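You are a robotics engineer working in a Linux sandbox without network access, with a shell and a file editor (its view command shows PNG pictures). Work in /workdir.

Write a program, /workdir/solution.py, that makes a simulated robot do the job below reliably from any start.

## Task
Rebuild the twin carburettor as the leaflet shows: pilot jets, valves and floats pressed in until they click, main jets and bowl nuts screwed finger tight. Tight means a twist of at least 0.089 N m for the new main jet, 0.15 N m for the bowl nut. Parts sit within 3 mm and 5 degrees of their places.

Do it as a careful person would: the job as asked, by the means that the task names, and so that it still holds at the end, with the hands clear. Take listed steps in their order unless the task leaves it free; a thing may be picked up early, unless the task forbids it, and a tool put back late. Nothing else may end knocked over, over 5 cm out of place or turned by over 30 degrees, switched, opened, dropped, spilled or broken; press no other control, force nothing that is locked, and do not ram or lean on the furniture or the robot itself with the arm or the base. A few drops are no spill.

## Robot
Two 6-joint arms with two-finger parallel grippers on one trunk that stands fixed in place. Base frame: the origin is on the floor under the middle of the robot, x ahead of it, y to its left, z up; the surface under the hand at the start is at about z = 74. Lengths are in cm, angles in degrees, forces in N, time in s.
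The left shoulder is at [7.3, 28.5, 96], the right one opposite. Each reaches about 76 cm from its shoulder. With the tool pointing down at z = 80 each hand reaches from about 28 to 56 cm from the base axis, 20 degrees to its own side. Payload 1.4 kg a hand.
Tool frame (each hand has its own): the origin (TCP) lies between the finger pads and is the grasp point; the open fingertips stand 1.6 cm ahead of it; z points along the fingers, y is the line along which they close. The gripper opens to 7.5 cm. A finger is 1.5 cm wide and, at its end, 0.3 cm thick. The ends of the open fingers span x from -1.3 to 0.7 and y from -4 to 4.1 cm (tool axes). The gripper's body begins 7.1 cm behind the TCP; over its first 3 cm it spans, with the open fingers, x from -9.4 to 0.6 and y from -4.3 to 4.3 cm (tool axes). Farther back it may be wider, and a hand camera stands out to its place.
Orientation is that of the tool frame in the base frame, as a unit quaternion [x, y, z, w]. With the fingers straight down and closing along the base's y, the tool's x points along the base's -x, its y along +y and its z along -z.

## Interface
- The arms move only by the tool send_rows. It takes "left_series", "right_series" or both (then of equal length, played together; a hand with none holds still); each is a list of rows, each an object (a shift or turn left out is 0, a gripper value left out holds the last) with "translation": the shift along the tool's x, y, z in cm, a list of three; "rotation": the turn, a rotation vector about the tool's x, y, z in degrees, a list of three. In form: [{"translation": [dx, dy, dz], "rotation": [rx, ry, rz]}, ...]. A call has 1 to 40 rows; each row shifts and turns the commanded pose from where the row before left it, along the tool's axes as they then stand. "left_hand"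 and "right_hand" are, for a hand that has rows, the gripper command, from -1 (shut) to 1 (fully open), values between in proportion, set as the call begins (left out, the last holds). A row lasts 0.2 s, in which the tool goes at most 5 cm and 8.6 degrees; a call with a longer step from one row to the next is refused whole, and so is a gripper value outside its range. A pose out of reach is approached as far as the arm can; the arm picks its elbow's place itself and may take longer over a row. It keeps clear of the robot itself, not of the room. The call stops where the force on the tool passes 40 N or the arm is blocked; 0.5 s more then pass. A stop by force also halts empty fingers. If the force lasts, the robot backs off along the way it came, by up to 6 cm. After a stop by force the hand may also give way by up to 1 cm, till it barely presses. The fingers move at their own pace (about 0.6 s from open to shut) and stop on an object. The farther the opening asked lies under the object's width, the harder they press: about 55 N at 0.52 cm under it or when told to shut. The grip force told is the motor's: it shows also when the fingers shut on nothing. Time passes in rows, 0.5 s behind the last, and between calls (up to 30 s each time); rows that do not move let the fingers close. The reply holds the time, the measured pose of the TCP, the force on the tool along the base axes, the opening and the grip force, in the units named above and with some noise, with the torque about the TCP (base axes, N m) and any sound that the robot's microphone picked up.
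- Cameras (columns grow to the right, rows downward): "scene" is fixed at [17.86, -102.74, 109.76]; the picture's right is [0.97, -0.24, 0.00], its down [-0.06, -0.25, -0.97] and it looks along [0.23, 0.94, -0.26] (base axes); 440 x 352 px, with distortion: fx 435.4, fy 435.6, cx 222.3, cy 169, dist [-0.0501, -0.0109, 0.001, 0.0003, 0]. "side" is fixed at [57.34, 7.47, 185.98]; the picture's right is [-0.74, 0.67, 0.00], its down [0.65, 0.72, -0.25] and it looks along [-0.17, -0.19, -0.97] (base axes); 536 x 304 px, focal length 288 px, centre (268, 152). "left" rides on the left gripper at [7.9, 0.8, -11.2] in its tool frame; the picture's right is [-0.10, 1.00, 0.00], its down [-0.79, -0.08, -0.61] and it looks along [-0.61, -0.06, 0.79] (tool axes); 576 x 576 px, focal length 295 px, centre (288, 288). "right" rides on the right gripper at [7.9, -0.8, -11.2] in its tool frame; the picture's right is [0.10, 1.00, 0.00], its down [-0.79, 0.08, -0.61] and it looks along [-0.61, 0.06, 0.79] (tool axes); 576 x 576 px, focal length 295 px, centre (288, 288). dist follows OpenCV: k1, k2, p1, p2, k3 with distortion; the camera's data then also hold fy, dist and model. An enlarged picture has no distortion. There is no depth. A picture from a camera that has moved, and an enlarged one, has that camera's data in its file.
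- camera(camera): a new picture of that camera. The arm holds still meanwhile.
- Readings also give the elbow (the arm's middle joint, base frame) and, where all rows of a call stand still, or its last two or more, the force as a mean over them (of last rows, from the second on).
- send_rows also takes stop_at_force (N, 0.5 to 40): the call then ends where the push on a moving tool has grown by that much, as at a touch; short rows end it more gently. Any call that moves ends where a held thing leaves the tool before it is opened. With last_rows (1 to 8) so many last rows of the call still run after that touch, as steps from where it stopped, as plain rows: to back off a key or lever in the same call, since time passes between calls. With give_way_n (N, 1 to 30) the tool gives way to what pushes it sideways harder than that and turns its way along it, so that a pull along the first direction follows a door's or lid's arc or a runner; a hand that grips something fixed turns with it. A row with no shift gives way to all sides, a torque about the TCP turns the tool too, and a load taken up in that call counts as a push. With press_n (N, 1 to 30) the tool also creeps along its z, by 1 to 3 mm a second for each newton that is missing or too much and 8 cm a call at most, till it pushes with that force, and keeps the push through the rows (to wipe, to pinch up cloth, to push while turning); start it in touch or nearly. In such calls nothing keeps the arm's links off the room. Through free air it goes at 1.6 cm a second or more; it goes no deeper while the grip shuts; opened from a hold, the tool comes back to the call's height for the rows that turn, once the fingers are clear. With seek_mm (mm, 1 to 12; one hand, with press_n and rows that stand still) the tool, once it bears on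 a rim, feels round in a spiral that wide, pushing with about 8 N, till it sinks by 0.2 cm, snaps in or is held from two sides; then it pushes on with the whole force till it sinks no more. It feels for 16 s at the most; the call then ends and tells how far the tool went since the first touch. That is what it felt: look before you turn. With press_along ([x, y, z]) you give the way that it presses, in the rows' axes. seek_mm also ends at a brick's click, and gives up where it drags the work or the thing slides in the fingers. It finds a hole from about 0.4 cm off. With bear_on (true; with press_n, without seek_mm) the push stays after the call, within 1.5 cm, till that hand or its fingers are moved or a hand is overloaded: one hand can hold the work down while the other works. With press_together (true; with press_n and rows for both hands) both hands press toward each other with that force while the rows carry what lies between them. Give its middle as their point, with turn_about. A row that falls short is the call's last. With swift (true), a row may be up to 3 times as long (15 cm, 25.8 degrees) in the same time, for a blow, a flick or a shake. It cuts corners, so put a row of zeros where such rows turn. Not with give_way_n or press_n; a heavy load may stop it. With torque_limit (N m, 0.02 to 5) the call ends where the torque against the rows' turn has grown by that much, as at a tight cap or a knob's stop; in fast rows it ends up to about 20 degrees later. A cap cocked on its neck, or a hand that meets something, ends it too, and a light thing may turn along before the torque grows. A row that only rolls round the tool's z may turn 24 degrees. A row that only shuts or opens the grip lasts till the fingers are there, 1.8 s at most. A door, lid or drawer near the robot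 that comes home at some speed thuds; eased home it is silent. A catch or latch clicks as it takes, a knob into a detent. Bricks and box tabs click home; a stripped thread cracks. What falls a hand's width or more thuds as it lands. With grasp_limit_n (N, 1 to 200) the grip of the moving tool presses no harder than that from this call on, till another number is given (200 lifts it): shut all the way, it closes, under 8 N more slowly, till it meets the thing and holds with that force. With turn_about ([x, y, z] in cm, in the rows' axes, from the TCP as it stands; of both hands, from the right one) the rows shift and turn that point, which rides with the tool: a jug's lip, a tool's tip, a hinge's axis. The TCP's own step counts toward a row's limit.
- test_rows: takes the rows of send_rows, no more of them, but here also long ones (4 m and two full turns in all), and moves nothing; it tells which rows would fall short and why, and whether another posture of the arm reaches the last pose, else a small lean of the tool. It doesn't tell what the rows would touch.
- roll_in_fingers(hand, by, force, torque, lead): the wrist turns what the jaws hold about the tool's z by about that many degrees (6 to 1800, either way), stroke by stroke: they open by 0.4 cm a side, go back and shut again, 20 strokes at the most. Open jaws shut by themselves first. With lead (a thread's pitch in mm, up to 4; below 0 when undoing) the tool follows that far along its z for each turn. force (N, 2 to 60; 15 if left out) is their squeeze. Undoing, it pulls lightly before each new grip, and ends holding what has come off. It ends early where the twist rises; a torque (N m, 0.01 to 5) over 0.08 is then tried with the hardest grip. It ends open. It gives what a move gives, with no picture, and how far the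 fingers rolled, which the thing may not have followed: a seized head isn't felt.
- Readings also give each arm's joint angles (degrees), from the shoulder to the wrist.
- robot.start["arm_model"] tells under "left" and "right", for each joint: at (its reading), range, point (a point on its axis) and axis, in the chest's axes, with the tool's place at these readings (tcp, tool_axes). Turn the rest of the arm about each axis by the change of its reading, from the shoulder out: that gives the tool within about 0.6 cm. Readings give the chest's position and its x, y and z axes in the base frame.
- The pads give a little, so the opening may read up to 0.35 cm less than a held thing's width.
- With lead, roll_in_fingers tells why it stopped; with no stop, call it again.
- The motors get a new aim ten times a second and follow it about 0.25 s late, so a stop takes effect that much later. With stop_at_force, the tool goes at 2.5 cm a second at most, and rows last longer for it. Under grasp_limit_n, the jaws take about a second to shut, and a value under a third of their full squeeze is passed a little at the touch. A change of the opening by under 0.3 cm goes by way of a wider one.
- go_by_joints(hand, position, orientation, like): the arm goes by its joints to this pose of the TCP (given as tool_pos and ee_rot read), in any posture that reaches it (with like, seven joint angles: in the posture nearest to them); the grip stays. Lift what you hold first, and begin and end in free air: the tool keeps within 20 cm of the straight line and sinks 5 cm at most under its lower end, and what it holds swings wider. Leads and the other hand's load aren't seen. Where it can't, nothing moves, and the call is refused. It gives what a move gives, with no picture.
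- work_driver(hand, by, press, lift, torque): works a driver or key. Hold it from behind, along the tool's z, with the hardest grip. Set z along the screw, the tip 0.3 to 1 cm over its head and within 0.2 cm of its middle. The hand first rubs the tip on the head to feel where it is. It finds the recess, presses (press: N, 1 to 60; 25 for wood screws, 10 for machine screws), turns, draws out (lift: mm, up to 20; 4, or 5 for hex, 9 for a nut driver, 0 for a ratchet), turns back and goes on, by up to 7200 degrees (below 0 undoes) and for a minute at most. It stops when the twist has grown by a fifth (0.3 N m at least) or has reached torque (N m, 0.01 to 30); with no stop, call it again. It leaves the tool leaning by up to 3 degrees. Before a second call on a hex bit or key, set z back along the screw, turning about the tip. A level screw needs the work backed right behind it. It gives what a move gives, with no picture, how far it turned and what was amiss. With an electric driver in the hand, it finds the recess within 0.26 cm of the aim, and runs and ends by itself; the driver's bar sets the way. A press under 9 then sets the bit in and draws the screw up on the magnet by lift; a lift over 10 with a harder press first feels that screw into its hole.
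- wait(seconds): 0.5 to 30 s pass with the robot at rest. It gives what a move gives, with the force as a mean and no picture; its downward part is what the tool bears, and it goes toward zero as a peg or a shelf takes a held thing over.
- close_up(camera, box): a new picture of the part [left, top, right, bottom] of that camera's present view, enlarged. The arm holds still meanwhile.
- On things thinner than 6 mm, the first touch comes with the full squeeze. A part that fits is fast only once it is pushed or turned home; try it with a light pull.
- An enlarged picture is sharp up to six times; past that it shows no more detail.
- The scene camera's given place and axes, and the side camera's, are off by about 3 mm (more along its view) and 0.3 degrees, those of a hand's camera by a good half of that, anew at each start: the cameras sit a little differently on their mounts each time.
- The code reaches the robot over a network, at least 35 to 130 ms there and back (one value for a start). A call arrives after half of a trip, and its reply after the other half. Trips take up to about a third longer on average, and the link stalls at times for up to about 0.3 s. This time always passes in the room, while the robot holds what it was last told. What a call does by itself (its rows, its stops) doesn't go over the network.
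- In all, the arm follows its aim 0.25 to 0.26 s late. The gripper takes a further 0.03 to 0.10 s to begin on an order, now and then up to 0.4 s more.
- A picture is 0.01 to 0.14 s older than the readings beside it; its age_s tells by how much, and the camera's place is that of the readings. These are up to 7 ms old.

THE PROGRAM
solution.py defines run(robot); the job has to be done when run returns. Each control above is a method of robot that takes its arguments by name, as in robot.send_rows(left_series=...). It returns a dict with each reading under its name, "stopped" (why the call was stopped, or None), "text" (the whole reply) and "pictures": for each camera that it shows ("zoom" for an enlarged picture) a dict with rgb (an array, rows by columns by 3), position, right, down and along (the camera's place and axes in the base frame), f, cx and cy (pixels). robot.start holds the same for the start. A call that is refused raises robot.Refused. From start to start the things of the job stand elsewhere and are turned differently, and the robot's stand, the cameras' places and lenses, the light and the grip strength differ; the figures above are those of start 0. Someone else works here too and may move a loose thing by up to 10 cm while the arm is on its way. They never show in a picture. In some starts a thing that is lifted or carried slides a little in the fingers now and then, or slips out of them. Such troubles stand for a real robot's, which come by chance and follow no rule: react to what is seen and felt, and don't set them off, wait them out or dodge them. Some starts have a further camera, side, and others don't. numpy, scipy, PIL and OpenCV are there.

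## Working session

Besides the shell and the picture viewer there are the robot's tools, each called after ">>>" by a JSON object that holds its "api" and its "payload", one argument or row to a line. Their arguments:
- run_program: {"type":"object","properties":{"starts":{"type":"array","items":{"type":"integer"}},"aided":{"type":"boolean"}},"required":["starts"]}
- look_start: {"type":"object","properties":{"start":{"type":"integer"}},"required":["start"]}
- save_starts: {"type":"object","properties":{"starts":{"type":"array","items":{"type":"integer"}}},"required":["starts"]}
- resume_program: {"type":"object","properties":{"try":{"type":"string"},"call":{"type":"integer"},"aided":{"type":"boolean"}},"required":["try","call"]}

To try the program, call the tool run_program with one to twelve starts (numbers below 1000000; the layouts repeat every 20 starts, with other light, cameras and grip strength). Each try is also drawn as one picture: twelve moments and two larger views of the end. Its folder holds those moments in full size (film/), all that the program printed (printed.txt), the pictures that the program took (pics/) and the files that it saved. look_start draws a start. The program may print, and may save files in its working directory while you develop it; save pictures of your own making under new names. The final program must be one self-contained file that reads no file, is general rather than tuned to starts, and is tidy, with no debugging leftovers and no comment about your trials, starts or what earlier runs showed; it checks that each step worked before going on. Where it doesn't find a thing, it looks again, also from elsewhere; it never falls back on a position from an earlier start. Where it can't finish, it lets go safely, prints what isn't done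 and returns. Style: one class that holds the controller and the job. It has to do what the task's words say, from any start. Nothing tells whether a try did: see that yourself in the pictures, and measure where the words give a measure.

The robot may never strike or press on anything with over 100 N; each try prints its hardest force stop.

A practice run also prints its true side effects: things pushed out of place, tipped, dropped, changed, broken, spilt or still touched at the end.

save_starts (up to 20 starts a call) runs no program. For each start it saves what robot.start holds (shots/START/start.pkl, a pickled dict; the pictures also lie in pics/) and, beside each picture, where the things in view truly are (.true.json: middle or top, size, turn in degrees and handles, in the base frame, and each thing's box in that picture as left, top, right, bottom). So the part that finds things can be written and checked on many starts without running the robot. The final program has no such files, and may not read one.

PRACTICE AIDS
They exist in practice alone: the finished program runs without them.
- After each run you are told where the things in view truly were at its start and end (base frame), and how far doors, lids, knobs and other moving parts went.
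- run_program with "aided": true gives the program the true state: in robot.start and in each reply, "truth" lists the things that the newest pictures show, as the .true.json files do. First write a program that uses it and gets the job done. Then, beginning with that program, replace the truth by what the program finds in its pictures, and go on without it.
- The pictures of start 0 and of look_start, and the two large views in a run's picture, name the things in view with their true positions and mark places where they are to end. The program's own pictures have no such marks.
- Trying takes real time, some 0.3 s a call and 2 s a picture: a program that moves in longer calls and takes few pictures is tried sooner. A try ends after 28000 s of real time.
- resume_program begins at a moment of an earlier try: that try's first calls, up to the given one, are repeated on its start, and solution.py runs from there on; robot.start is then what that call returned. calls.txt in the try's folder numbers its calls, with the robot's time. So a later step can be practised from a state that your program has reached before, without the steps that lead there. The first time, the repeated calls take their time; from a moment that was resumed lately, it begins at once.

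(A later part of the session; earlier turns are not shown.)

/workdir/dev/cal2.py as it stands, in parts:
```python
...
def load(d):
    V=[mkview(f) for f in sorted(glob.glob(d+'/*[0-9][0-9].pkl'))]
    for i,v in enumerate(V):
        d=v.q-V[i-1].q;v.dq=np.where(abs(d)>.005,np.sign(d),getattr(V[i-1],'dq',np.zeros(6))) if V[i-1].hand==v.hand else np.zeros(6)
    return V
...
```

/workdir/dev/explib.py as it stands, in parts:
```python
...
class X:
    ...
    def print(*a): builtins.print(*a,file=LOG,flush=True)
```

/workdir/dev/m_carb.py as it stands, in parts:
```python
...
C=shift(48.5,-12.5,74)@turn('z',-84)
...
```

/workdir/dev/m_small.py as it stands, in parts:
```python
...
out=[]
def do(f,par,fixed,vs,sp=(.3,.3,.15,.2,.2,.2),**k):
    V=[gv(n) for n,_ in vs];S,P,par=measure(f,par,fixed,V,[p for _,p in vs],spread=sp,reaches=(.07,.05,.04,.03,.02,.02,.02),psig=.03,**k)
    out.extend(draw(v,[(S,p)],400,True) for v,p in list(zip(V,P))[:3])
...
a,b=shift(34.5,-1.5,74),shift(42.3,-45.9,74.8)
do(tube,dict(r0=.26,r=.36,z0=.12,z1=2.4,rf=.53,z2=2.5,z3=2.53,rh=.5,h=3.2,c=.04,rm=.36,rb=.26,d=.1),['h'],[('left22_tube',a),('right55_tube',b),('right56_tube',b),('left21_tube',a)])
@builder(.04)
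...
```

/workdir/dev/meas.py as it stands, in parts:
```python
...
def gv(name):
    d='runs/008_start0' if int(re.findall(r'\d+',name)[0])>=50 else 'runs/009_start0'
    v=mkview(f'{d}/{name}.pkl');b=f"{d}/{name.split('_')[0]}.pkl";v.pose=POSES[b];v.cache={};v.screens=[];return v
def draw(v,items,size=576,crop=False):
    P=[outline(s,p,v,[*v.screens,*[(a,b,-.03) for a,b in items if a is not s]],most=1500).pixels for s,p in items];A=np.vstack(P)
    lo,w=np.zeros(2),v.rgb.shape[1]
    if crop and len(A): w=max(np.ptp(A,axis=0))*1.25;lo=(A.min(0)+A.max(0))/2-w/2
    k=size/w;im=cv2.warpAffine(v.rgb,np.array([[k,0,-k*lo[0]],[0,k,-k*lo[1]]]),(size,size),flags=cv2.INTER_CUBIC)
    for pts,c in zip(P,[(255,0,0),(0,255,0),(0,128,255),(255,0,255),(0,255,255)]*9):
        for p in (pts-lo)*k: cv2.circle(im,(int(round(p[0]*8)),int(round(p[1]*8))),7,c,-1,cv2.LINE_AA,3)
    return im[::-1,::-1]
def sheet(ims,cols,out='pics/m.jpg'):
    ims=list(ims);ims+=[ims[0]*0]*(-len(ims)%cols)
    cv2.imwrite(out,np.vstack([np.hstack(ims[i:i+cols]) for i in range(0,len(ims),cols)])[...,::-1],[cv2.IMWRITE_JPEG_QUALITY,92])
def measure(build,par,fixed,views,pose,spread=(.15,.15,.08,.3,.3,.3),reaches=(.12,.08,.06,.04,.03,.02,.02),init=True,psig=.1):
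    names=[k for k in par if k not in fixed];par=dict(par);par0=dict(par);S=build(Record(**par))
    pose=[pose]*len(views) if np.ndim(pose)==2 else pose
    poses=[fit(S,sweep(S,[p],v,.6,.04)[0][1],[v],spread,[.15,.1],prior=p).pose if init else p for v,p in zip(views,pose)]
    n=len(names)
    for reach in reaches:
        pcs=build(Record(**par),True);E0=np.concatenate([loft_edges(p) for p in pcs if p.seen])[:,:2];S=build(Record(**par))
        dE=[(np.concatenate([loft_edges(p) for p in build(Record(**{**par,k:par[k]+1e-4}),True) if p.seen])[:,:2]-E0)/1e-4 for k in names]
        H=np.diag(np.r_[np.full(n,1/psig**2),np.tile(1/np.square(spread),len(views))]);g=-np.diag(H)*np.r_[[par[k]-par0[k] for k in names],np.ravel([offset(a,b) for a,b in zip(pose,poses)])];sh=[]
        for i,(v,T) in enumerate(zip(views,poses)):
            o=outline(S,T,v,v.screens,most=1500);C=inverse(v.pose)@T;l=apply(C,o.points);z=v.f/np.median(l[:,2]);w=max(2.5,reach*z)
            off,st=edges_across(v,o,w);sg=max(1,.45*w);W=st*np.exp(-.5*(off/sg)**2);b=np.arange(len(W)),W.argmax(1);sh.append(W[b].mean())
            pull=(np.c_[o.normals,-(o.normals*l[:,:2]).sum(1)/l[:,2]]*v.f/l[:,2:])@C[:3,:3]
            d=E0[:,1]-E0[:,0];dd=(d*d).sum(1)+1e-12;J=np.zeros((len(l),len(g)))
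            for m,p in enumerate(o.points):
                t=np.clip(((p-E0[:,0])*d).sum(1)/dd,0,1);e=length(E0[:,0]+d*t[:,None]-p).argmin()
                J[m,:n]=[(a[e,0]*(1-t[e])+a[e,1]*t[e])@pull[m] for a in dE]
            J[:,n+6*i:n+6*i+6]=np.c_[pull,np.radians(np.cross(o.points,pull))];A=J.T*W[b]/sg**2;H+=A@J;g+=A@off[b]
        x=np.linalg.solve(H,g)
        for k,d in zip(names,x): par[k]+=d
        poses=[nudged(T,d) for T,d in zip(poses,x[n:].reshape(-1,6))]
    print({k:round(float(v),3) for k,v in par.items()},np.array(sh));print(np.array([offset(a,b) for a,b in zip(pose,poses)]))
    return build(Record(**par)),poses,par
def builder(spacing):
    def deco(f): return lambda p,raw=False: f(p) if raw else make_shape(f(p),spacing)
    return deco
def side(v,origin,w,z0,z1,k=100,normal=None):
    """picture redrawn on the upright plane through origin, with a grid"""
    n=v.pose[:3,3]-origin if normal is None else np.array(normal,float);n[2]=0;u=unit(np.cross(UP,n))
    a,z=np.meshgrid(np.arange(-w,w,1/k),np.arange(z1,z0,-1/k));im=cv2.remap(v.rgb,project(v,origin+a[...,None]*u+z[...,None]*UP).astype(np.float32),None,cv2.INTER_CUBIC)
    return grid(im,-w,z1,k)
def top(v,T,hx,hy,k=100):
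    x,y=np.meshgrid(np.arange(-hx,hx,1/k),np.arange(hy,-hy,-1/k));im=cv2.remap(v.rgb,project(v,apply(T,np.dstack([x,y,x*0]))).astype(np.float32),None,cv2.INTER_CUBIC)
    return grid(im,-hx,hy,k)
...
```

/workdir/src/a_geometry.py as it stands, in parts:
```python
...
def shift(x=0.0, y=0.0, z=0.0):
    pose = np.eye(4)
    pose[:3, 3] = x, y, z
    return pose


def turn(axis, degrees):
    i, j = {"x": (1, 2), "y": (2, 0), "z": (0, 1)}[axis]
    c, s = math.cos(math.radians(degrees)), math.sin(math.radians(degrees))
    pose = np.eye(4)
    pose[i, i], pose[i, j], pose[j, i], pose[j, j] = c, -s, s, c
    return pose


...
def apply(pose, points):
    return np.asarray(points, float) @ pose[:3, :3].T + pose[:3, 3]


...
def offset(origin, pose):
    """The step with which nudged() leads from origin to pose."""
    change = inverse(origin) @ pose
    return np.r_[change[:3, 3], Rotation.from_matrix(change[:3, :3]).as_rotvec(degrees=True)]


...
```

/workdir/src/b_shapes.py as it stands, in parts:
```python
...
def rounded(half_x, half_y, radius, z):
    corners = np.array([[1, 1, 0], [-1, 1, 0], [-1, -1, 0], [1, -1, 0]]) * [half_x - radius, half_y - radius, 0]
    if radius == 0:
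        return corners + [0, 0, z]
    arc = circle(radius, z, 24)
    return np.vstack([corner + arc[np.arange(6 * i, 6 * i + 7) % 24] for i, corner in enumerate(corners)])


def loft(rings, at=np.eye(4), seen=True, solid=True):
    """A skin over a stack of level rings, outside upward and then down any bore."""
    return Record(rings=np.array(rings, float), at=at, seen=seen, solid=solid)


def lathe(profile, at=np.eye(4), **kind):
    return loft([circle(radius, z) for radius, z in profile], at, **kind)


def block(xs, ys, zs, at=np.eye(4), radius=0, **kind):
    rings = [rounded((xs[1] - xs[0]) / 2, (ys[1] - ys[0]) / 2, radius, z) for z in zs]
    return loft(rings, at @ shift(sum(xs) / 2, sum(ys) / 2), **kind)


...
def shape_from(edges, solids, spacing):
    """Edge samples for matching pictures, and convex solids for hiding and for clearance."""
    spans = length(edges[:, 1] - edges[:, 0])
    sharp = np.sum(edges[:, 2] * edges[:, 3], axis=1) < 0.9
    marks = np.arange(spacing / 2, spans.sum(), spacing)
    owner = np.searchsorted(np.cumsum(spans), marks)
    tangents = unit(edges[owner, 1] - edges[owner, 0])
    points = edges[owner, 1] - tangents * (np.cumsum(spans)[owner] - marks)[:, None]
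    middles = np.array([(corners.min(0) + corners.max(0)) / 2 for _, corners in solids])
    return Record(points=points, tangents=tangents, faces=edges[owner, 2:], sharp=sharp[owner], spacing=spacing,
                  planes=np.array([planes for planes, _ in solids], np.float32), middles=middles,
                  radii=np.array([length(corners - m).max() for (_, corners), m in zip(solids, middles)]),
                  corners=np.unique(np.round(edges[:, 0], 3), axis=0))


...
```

View /workdir/pics/m.jpg

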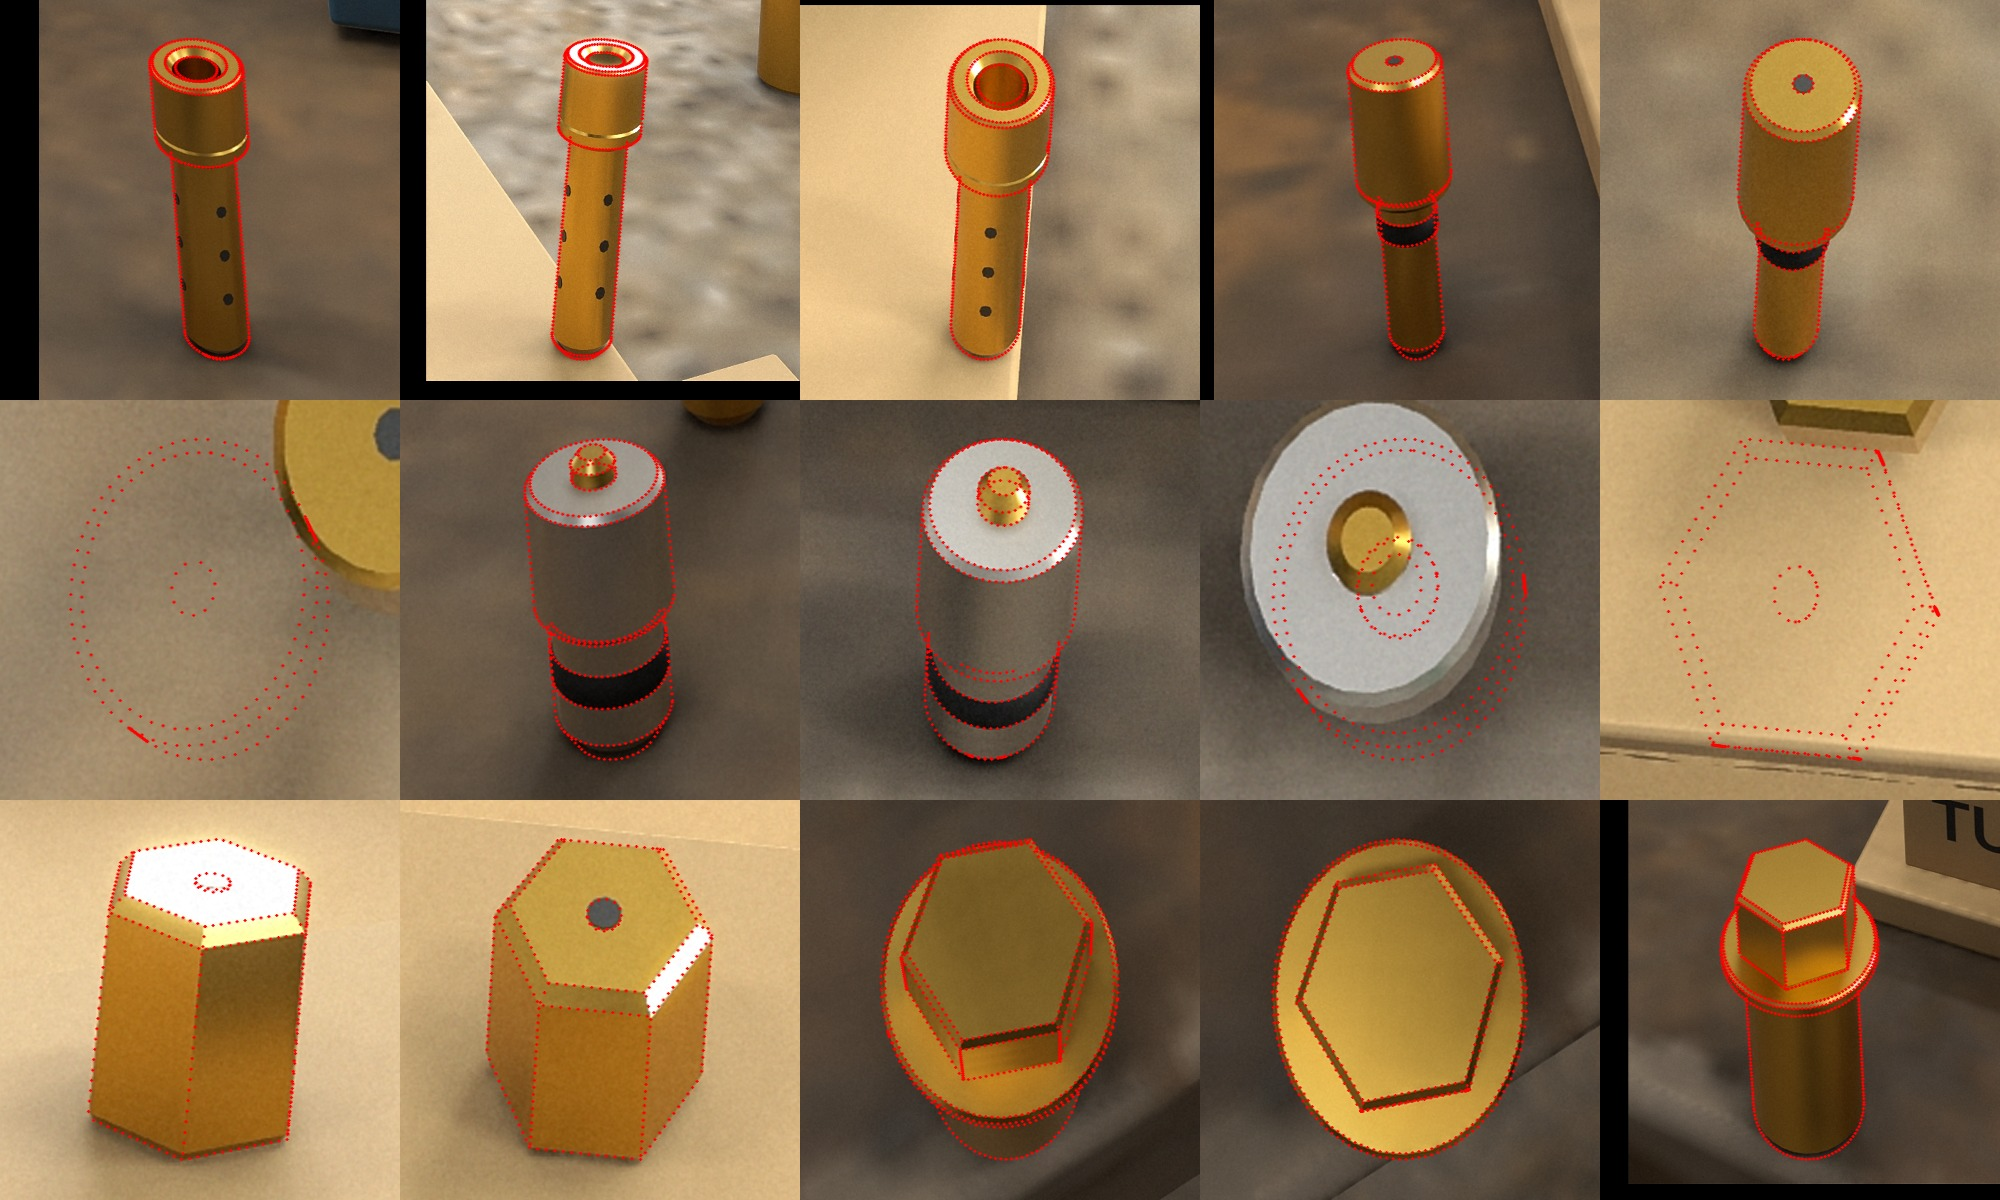

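```bash
cd /workdir && export OMP_NUM_THREADS=1 OPENBLAS_NUM_THREADS=1 && rm pics/m.jpg; sed -i 's/sweep(S,\[p\],v,.6,.04)/sweep(S,[p],v,1.1,.08)/' dev/meas.py; cat > dev/m_big.py <<'EOF'
import sys;sys.path[:0]=['src','dev']
from meas import *
out=[]
def do(f,par,fixed,vs,sp=(.3,.3,.1,.3,.3,1),**k):
    V=[gv(n) for n,_ in vs];S,P,par=measure(f,par,fixed,V,[p for _,p in vs],spread=sp,reaches=(.2,.2,.15,.15,.1,.1,.07,.05,.04,.03,.02),psig=.1,**k)
    out.extend(draw(v,[(S,p)],500,True) for v,p in list(zip(V,P))[:3])
@builder(.1)
def flo(p):
    P=[loft([rounded(p.hx-p.c,p.hy-p.c,p.r-p.c,0),rounded(p.hx,p.hy,p.r,p.c),rounded(p.hx,p.hy,p.r,p.h-p.c),rounded(p.hx-p.c,p.hy-p.c,p.r-p.c,p.h)],shift(s*p.x,p.y)) for s in(-1,1)]
    P+=[block((-p.bx,p.bx),(p.b0,p.b1),(p.bz0,p.bz1)),block((-p.tx,p.tx),(p.b1,p.t1),(p.tz0,p.tz1)),lathe([(p.pr,-p.pl),(p.pr,p.pl)],shift(0,p.py,p.pz)@turn('y',90))]
    return P
a=shift(53,32.8,74)@turn('z',165)
do(flo,dict(hx=.62,hy=2.2,r=.45,c=.15,h=2.35,x=1.73,y=-.75,bx=1.15,b0=.6,b1=1.45,bz0=1.7,bz1=2,tx=.55,t1=2.65,tz0=1.75,tz1=2,pr=.11,pl=1.2,py=2.5,pz=1.95),['y'],[(f'left{n}_float',a) for n in(10,11,12,13)])
@builder(.12)
def bowl(p):
    P=[loft([rounded(p.ox,p.oy,p.r,0),rounded(p.ox,p.oy,p.r,p.f),rounded(p.wx,p.wy,p.wr,p.f),rounded(p.ux,p.uy,p.wr,p.w),rounded(p.ux-p.c,p.uy-p.c,p.wr-p.c,p.h)]),lathe([(p.br,p.h),(p.br,p.t),(p.bm,p.t),(p.bb,p.t-p.bd)])]
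    for s in(-1,1): P+=[lathe([(p.lr,0),(p.lr,p.f),(p.lh,p.f),(p.lh,0)],shift(0,s*p.ly)),block((-p.rw,p.rw),sorted((s*1.2,s*p.rl)),(p.h,p.rz))]
    return P
a=shift(52.8,19.7,74.8)@turn('z',-90)
do(bowl,dict(ox=3.3,oy=4.2,r=.93,f=.35,wx=2.8,wy=3.7,ux=2.8,uy=3.7,wr=.6,w=2.8,c=.25,h=3.1,br=1.2,t=3.5,bm=1.0,bb=.92,bd=.08,lr=.6,lh=.3,ly=4.6,rw=.08,rl=2.8,rz=3.25),['ox'],[(f'left{n}_bowl',a) for n in(14,16,17,15)])
@builder(.12)
def gasket(p):
    P=[loft([rounded(p.ox,p.oy,p.r,0),rounded(p.ox,p.oy,p.r,p.f),rounded(p.wx,p.wy,p.wr,p.f),rounded(p.wx,p.wy,p.wr,0)],solid=False)]
    for s in(-1,1): P+=[lathe([(p.lr,0),(p.lr,p.f),(p.lh,p.f),(p.lh,0)],shift(0,s*p.ly)),block((-2.4,2.4),sorted((s*3.5,s*4.2)),(0,.2),seen=False)]
    return P
a=shift(52.8,9.7,75.8)@turn('z',-90);b=shift(51.7,-40.6,75.8)@turn('z',-89)
do(gasket,dict(ox=3.3,oy=4.2,r=.93,f=.2,wx=2.6,wy=3.5,wr=.5,lr=.6,lh=.3,ly=4.6),['ox'],[('left18_gasket',a),('right67_gasket',b),('right68_gasket',b)])
sheet(out,3)
EOF
python dev/m_big.py
```

```text
{'hx': 0.654, 'hy': 2.376, 'r': 0.506, 'c': 0.174, 'h': 2.345, 'x': 1.68, 'y': -0.75, 'bx': 1.178, 'b0': 0.731, 'b1': 1.581, 'bz0': 1.824, 'bz1': 2.051, 'tx': 0.59, 't1': 2.709, 'tz0': 1.856, 'tz1': 2.047, 'pr': 0.066, 'pl': 1.168, 'py': 2.547, 'pz': 1.999} [0.706 0.602 0.716 0.781]
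[[-0.441  0.157  0.043 -0.362  0.363 -0.269]
 [-0.045  0.27  -0.002 -0.223 -0.257 -0.535]
 [-0.657  0.424 -0.013 -0.922 -0.14  -0.369]
 [-0.541  0.294  0.061 -0.429  0.032 -0.388]]
{'ox': 3.3, 'oy': 4.216, 'r': 0.921, 'f': 0.393, 'wx': 2.802, 'wy': 3.706, 'ux': 2.803, 'uy': 3.659, 'wr': 0.652, 'w': 2.663, 'c': 0.121, 'h': 3.048, 'br': 1.087, 't': 3.49, 'bm': 1.017, 'bb': 0.935, 'bd': 0.099, 'lr': 0.656, 'lh': 0.305, 'ly': 4.654, 'rw': 0.061, 'rl': 2.907, 'rz': 3.217} [0.477 0.609 0.645 0.688]
[[ 0.217  0.237  0.001 -0.205 -0.509 -0.305]
 [ 0.117  0.714 -0.136  0.013 -0.505  0.156]
 [ 0.256  0.549 -0.135 -0.448 -0.129  0.228]
 [ 0.164  0.459 -0.185  0.463  0.073  0.187]]
{'ox': 3.3, 'oy': 4.212, 'r': 0.926, 'f': 0.188, 'wx': 2.597, 'wy': 3.501, 'wr': 0.521, 'lr': 0.65, 'lh': 0.311, 'ly': 4.662} [0.884 0.808 0.883]
[[ 0.281  0.512 -0.149 -0.258 -0.032  0.004]
 [ 0.151  0.174 -0.184  0.131  0.288  1.008]
 [ 0.43   0.523 -0.176 -0.364 -0.168  0.312]]
```

View /workdir/pics/m.jpg

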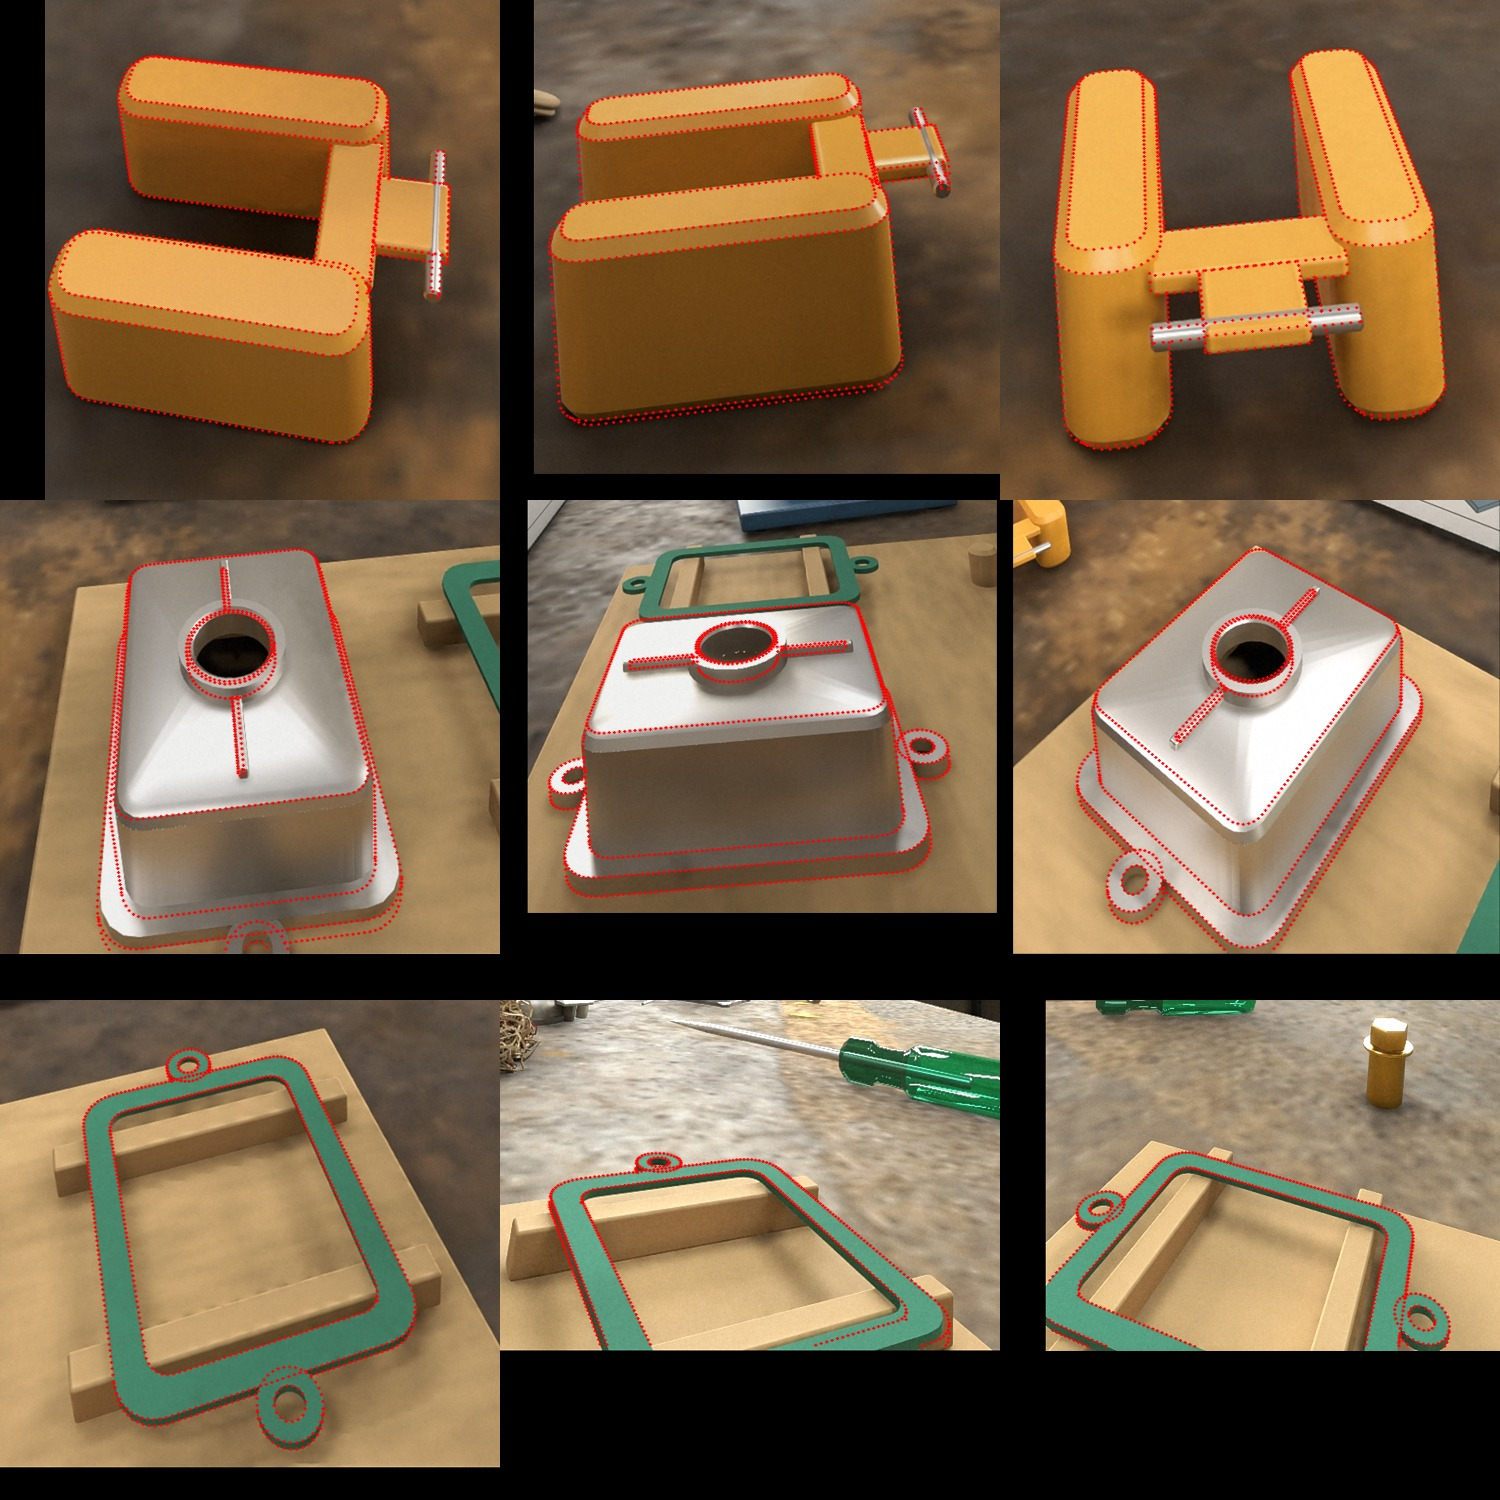

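```bash
cd /workdir && export OMP_NUM_THREADS=1 OPENBLAS_NUM_THREADS=1 && rm pics/m.jpg; sed -i 's/v.pose=POSES\[b\]/v.pose=(shift(0,-.65,.17) if v.hand=="left" else shift(-.35,-.2,.17))@POSES[b]/' dev/meas.py
sed -i "s/,\['h'\],/,[],/; s/sp=(.3,.3,.15,/sp=(.15,.15,.05,/; s/psig=.03/psig=.06/; s/rb=.26,d=.1/rb=.275,d=.09/" dev/m_small.py; python dev/m_small.py | grep '{'
sed -i "s/br=1.2,t=3.5,bm=1.0/br=1.32,t=3.5,bm=1.0/; s/w=2.8,c=.25,h=3.1/w=2.85,c=.2,h=3.1/; s/rl=2.8,rz=3.25/rl=3,rz=3.3/; s/f=.35/f=.4/; s/lr=.6,lh=.3,ly=4.6/lr=.65,lh=.31,ly=4.65/; s/,32.8,74/,32.2,74/; s/,19.7,/,19,/; s/,9.7,/,9,/; s/\['y'\]/['y','pr']/; s/pr=.11/pr=.12/" dev/m_big.py; python dev/m_big.py | grep '{'; cp pics/m.jpg /tmp/big.jpg
python - <<'EOF'
s=open('dev/m_carb.py').read()
s=s[:s.index('par=dict')]+'''par=dict(ox=3.3,oy=4.2,orad=.92,bot=-.8,ix=2.6,iy=3.5,irad=.52,fl=-.8,tr=.635,tz=1.6,tc=.05,tm=.505,tb=.395,td=.1,pr=.525,pz=.6,pm=.375,pb=.26,pd=.1,py=-1.8,vr=.685,vz=0,vm=.525,vb=.415,vd=.1,vy=1.7,dr=.25,lz=0,dz=1.1,dc=.16,dt=.1,dy=4.65,lr=.65,lb=-.8,fx=.95,fw=.2,fy=3.0,fh=.37,fz=.97,ft=1.5)
V=[gv(f'right{n}_{k}') for k in('chR','chRz','chL') for n in range(50,55)]
P=[C@shift(5.5 if 'chR' in v.name else -5.5,0,10.8) for v in V]
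S,P,par=measure(chamber,par,['ox','oy','ix','iy'],V,P,spread=(.3,.3,.2,.3,.3,.5),reaches=(.1,.08,.06,.04,.03,.03))
print(np.array([offset(C,p) for p in P]))
T=C@shift(0,0,1)
tr=gv('left24_tray');print([t for t in tr.truth if 'board' in t['name']])
sq=lambda im:cv2.resize(im,(600,600),interpolation=cv2.INTER_AREA)
sheet([draw(V[i],[(S,P[i])],600) for i in (1,7,8)]+[sq(side(gv('right26_carb'),apply(C,[5.5,0,0]),7.5,-1,14,40,C[:3,0])),sq(top(gv('right25_carb'),T,12,12,25)),sq(top(tr,shift(52.8,9,74.8)@turn('z',-90)@shift(5,-6),15,15,20))],3)
'''
open('dev/m_carb.py','w').write(s)
EOF
python dev/m_carb.py | sed -n '1,2p;17,40p'
```

```text
{'r0': 0.135, 'r': 0.375, 'z0': 0.231, 'z1': 2.447, 'rf': 0.544, 'z2': 2.567, 'z3': 2.569, 'rh': 0.548, 'h': 3.308, 'c': 0.032, 'rm': 0.37, 'rb': 0.253, 'd': 0.05} [0.793 0.767 0.755 0.774]
{'r0': 0.137, 'r': 0.236, 'z0': 0.093, 'z1': 1.291, 'rh': 0.417, 'h': 2.209, 'c': 0.041, 'rm': 0.074, 'ro': 0.262, 'o0': 0.89, 'o1': 1.047} [0.688 0.74  0.487 0.727]
{'r0': 0.262, 'r': 0.419, 'z0': 0.134, 'z1': 0.779, 'rh': 0.504, 'h': 1.591, 'c': 0.042, 'rp': 0.162, 't': 1.75, 'd': 0.061, 'ro': 0.418, 'o0': 0.361, 'o1': 0.56} [0.713 0.706 0.873 0.719]
{'a': 0.906, 'b': 0.784, 'z': 0.661, 'h': 1.535, 'c': 0.062, 'r': 0.081} [0.821 0.832 0.839]
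{'r': 0.913, 'z1': 2.876, 'rf': 1.262, 'z2': 2.932, 'cf': 0.04, 'a': 1.714, 'b': 1.595, 'h': 3.936, 'c': 0.069} [0.671 0.734 0.686]
{'hx': 0.661, 'hy': 2.378, 'r': 0.506, 'c': 0.176, 'h': 2.373, 'x': 1.694, 'y': -0.75, 'bx': 1.187, 'b0': 0.727, 'b1': 1.581, 'bz0': 1.845, 'bz1': 2.072, 'tx': 0.597, 't1': 2.72, 'tz0': 1.878, 'tz1': 2.066, 'pr': 0.12, 'pl': 1.179, 'py': 2.507, 'pz': 1.979} [0.672 0.701 0.719 0.756]
{'ox': 3.3, 'oy': 4.294, 'r': 0.985, 'f': 0.395, 'wx': 2.779, 'wy': 3.795, 'ux': 2.777, 'uy': 3.697, 'wr': 0.748, 'w': 2.784, 'c': 0.087, 'h': 3.062, 'br': 1.314, 't': 3.502, 'bm': 0.963, 'bb': 0.92, 'bd': 0.08, 'lr': 0.648, 'lh': 0.252, 'ly': 4.673, 'rw': 0.073, 'rl': 3.111, 'rz': 3.328} [0.665 0.601 0.575 0.481]
{'ox': 3.3, 'oy': 4.201, 'r': 0.92, 'f': 0.191, 'wx': 2.597, 'wy': 3.491, 'wr': 0.517, 'lr': 0.651, 'lh': 0.312, 'ly': 4.649} [0.883 0.909 0.892]
{'ox': 3.3, 'oy': 4.2, 'orad': 0.906, 'bot': -0.809, 'ix': 2.6, 'iy': 3.5, 'irad': 0.541, 'fl': -0.797, 'tr': 0.635, 'tz': 1.605, 'tc': 0.053, 'tm': 0.505, 'tb': 0.378, 'td': 0.075, 'pr': 0.524, 'pz': 0.603, 'pm': 0.376, 'pb': 0.255, 'pd': 0.096, 'py': -1.801, 'vr': 0.685, 'vz': 0.002, 'vm': 0.524, 'vb': 0.415, 'vd': 0.1, 'vy': 1.701, 'dr': 0.252, 'lz': 0.001, 'dz': 1.104, 'dc': 0.157, 'dt': 0.103, 'dy': 4.651, 'lr': 0.656, 'lb': -0.767, 'fx': 0.953, 'fw': 0.199, 'fy': 2.998, 'fh': 0.375, 'fz': 0.979, 'ft': 1.497} [0.777 0.781 0.78  0.784 0.766 0.825 0.77  0.835 0.851 0.747 0.785 0.766 0.783 0.734 0.773]
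[[-0.072  0.184  0.088 -0.269  0.084  0.052]
[[ 5.428  0.184 10.888 -0.269  0.084  0.052]
 [ 5.46   0.131 10.835 -0.28   0.193 -0.071]
 [ 5.582  0.207 10.848 -0.12   0.176  0.001]
 [ 5.63   0.258 10.768 -0.103  0.189 -0.213]
 [ 5.403  0.211 10.846 -0.336  0.131 -0.066]
 [ 5.43   0.196 10.869 -0.252  0.077  0.091]
 [ 5.462  0.15  10.829 -0.255  0.175 -0.092]
 [ 5.565  0.213 10.834 -0.121  0.194 -0.015]
 [ 5.62   0.259 10.763 -0.096  0.2   -0.265]
 [ 5.416  0.221 10.829 -0.325  0.142 -0.09 ]
 [-5.575  0.178 10.899 -0.213  0.138  0.045]
 [-5.544  0.155 10.87  -0.283  0.192 -0.098]
 [-5.432  0.194 10.868 -0.097  0.153 -0.108]
 [-5.366  0.268 10.801 -0.144  0.166 -0.181]
 [-5.598  0.212 10.886 -0.312  0.106 -0.071]]
[]
```

View /workdir/pics/m.jpg

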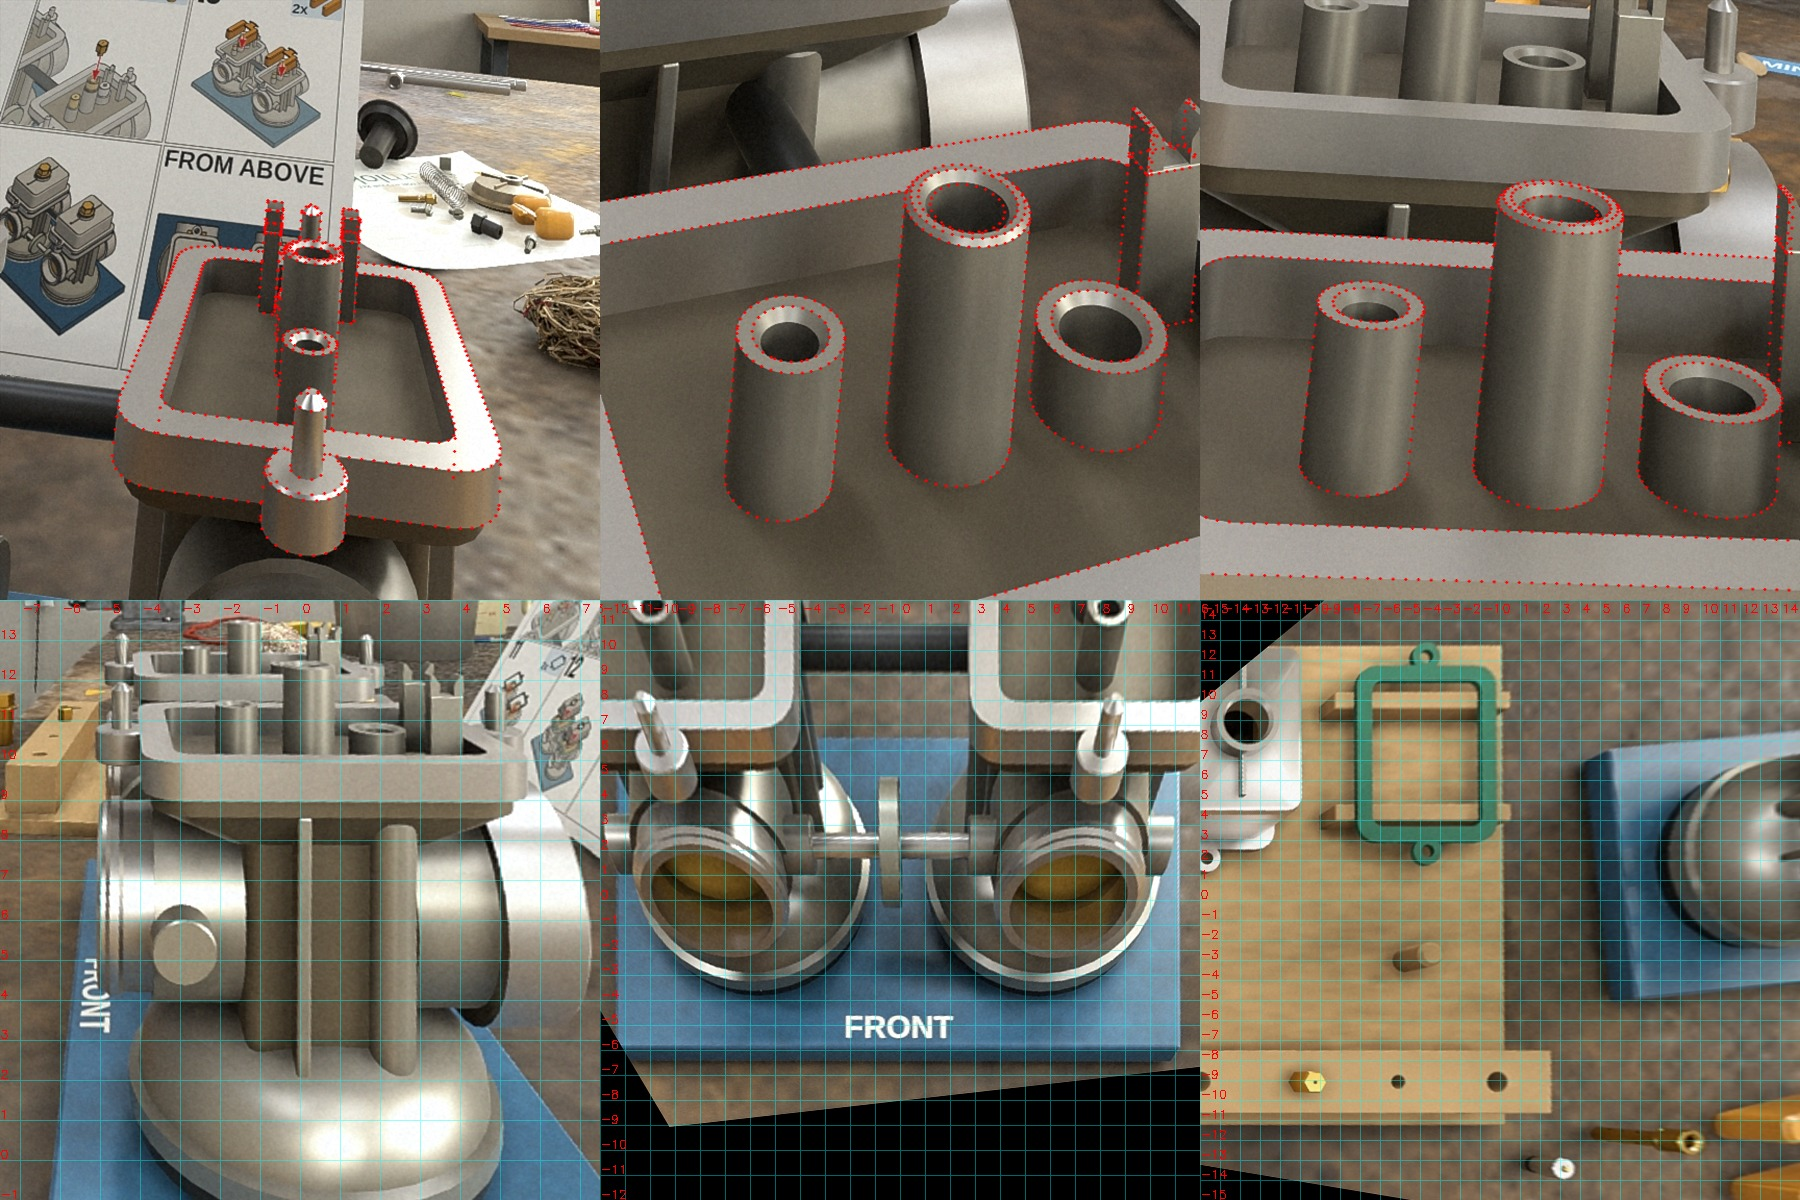

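```bash
cd /workdir && export OMP_NUM_THREADS=1 OPENBLAS_NUM_THREADS=1 && rm pics/m.jpg; python - <<'EOF'
import pickle,glob,json,sys
sys.path[:0]=['src','dev']
from meas import *
S={}
for f in glob.glob('runs/00[589]_start0/*.pkl'):
    for t in pickle.load(open(f,'rb'))['truth'] or []: S[t['name'],tuple(t['centre'])]=t
for k,t in S.items():
    if not any(w in k[0] for w in('tube','jet','valve','float','gasket','twin','r bowl')): print(t)
N=set()
for f in glob.glob('shots/*/pics/*.true.json'):
    for t in json.load(open(f))['things']: N.add(t['name'])
print(N)
ims=[]
for s in range(20):
    d=pickle.load(open(f'shots/{s}/start.pkl','rb'));p=d['pictures']
    print(s,list(p),p['scene']['position'],d['left_tool_pos'],d['right_tool_pos'])
    im=cv2.resize(p['scene']['rgb'],(400,320));cv2.putText(im,str(s),(5,20),0,.7,(255,255,0),2);ims.append(im)
sheet(ims,5)
EOF
```

```text
{'name': 'bowl nut', 'centre': [31.1, 23.2, 75.9], 'size': [2.5, 2.5, 3.9], 'yaw': -47.0, 'tilt': 0, 'foot_top_z': [74.0, 77.9]}
{'name': 'bowl nut', 'centre': [50.0, -54.6, 75.9], 'size': [2.5, 2.5, 3.9], 'yaw': 91.0, 'tilt': 0, 'foot_top_z': [74.0, 77.9]}
{'name': 'carburettor parts board', 'centre': [47.0, 14.0, 75.7], 'size': [20.0, 24.0, 3.4], 'yaw': -90.0, 'tilt': 0, 'foot_top_z': [74.0, 77.4]}
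{'name': 'pebble', 'centre': [61.2, 34.7, 74.2], 'size': [1.6, 1.3, 0.8], 'yaw': -40.0, 'tilt': 25, 'foot_top_z': [73.4, 74.9]}
{'carburettor float', 'bowl nut', 'float valve', 'new pilot jet', 'emulsion tube', 'twin carburettor', 'new main jet', 'bowl gasket', 'carburettor bowl'}
0 ['scene', 'right', 'left', 'side'] [  17.86 -102.74  109.76] [27.34, 1.51, 99.4] [29.42, -26.22, 99.35]
1 ['scene', 'right', 'left', 'side'] [ 18.72  88.22 107.22] [27.06, 3.76, 99.4] [28.46, -17.51, 99.37]
2 ['scene', 'right', 'left', 'side'] [  1.78   0.02 148.68] [25.92, 8.23, 99.42] [31.61, -23.56, 99.47]
3 ['scene', 'right', 'left', 'side'] [ -1.43 -88.67 131.38] [28.7, 42.37, 101.69] [31.67, -23.51, 99.36]
4 ['scene', 'right', 'left', 'side'] [ 48.66  70.39 131.6 ] [27.24, 2.32, 99.49] [30.62, -24.92, 102.09]
5 ['scene', 'right', 'left', 'side'] [  3.37  71.58 115.94] [26.96, 4.57, 99.38] [30.84, -24.43, 99.36]
6 ['scene', 'right', 'left', 'side'] [ -4.35 -83.6  132.99] [29.3, 41.62, 99.1] [33.17, -21.31, 99.33]
7 ['scene', 'right', 'left', 'side'] [ -6.66 -90.67 131.3 ] [26.94, 4.62, 99.39] [27.46, -18.93, 102.92]
8 ['scene', 'right', 'left', 'side'] [ 19.14  73.   129.69] [27.32, 0.46, 99.43] [31.27, -35.14, 99.35]
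9 ['scene', 'right', 'left', 'side'] [ -3.76  81.58 123.46] [29.29, 15.66, 101.98] [30.18, -14.02, 99.46]
10 ['scene', 'right', 'left', 'side'] [  0.29  82.28 129.07] [31.24, 11.92, 99.36] [28.92, -16.7, 103.2]
11 ['scene', 'right', 'left', 'side'] [ 55.8  -93.5  116.14] [27.25, 0.31, 99.41] [26.8, -28.84, 99.33]
12 ['scene', 'right', 'left', 'side'] [  69.08 -122.81  142.87] [27.25, -0.84, 99.39] [27.77, -27.97, 99.34]
13 ['scene', 'right', 'left', 'side'] [ -2.9   85.62 107.35] [27.79, 18.51, 102.27] [31.19, -11.81, 99.34]
14 ['scene', 'right', 'left', 'side'] [ -3.27  96.24 113.14] [28.52, 17.51, 103.02] [26.74, -5.08, 99.42]
15 ['scene', 'right', 'left', 'side'] [ 13.63 -90.66 117.37] [28.51, 42.82, 99.29] [31.59, -23.67, 99.37]
16 ['scene', 'right', 'left', 'side'] [ -3.   -80.65 122.09] [26.49, 6.14, 99.3] [28.56, -17.26, 99.34]
17 ['scene', 'right', 'left', 'side'] [ 15.99 -87.92 123.84] [30.19, 14.41, 99.44] [26.43, -7.08, 99.49]
18 ['scene', 'right', 'left', 'side'] [  6.3   73.46 131.21] [27.16, 1.21, 99.46] [29.83, -25.82, 99.36]
19 ['scene', 'right', 'left', 'side'] [-10.01 107.36 132.48] [28.46, 42.85, 99.13] [29.29, -15.82, 99.43]
```

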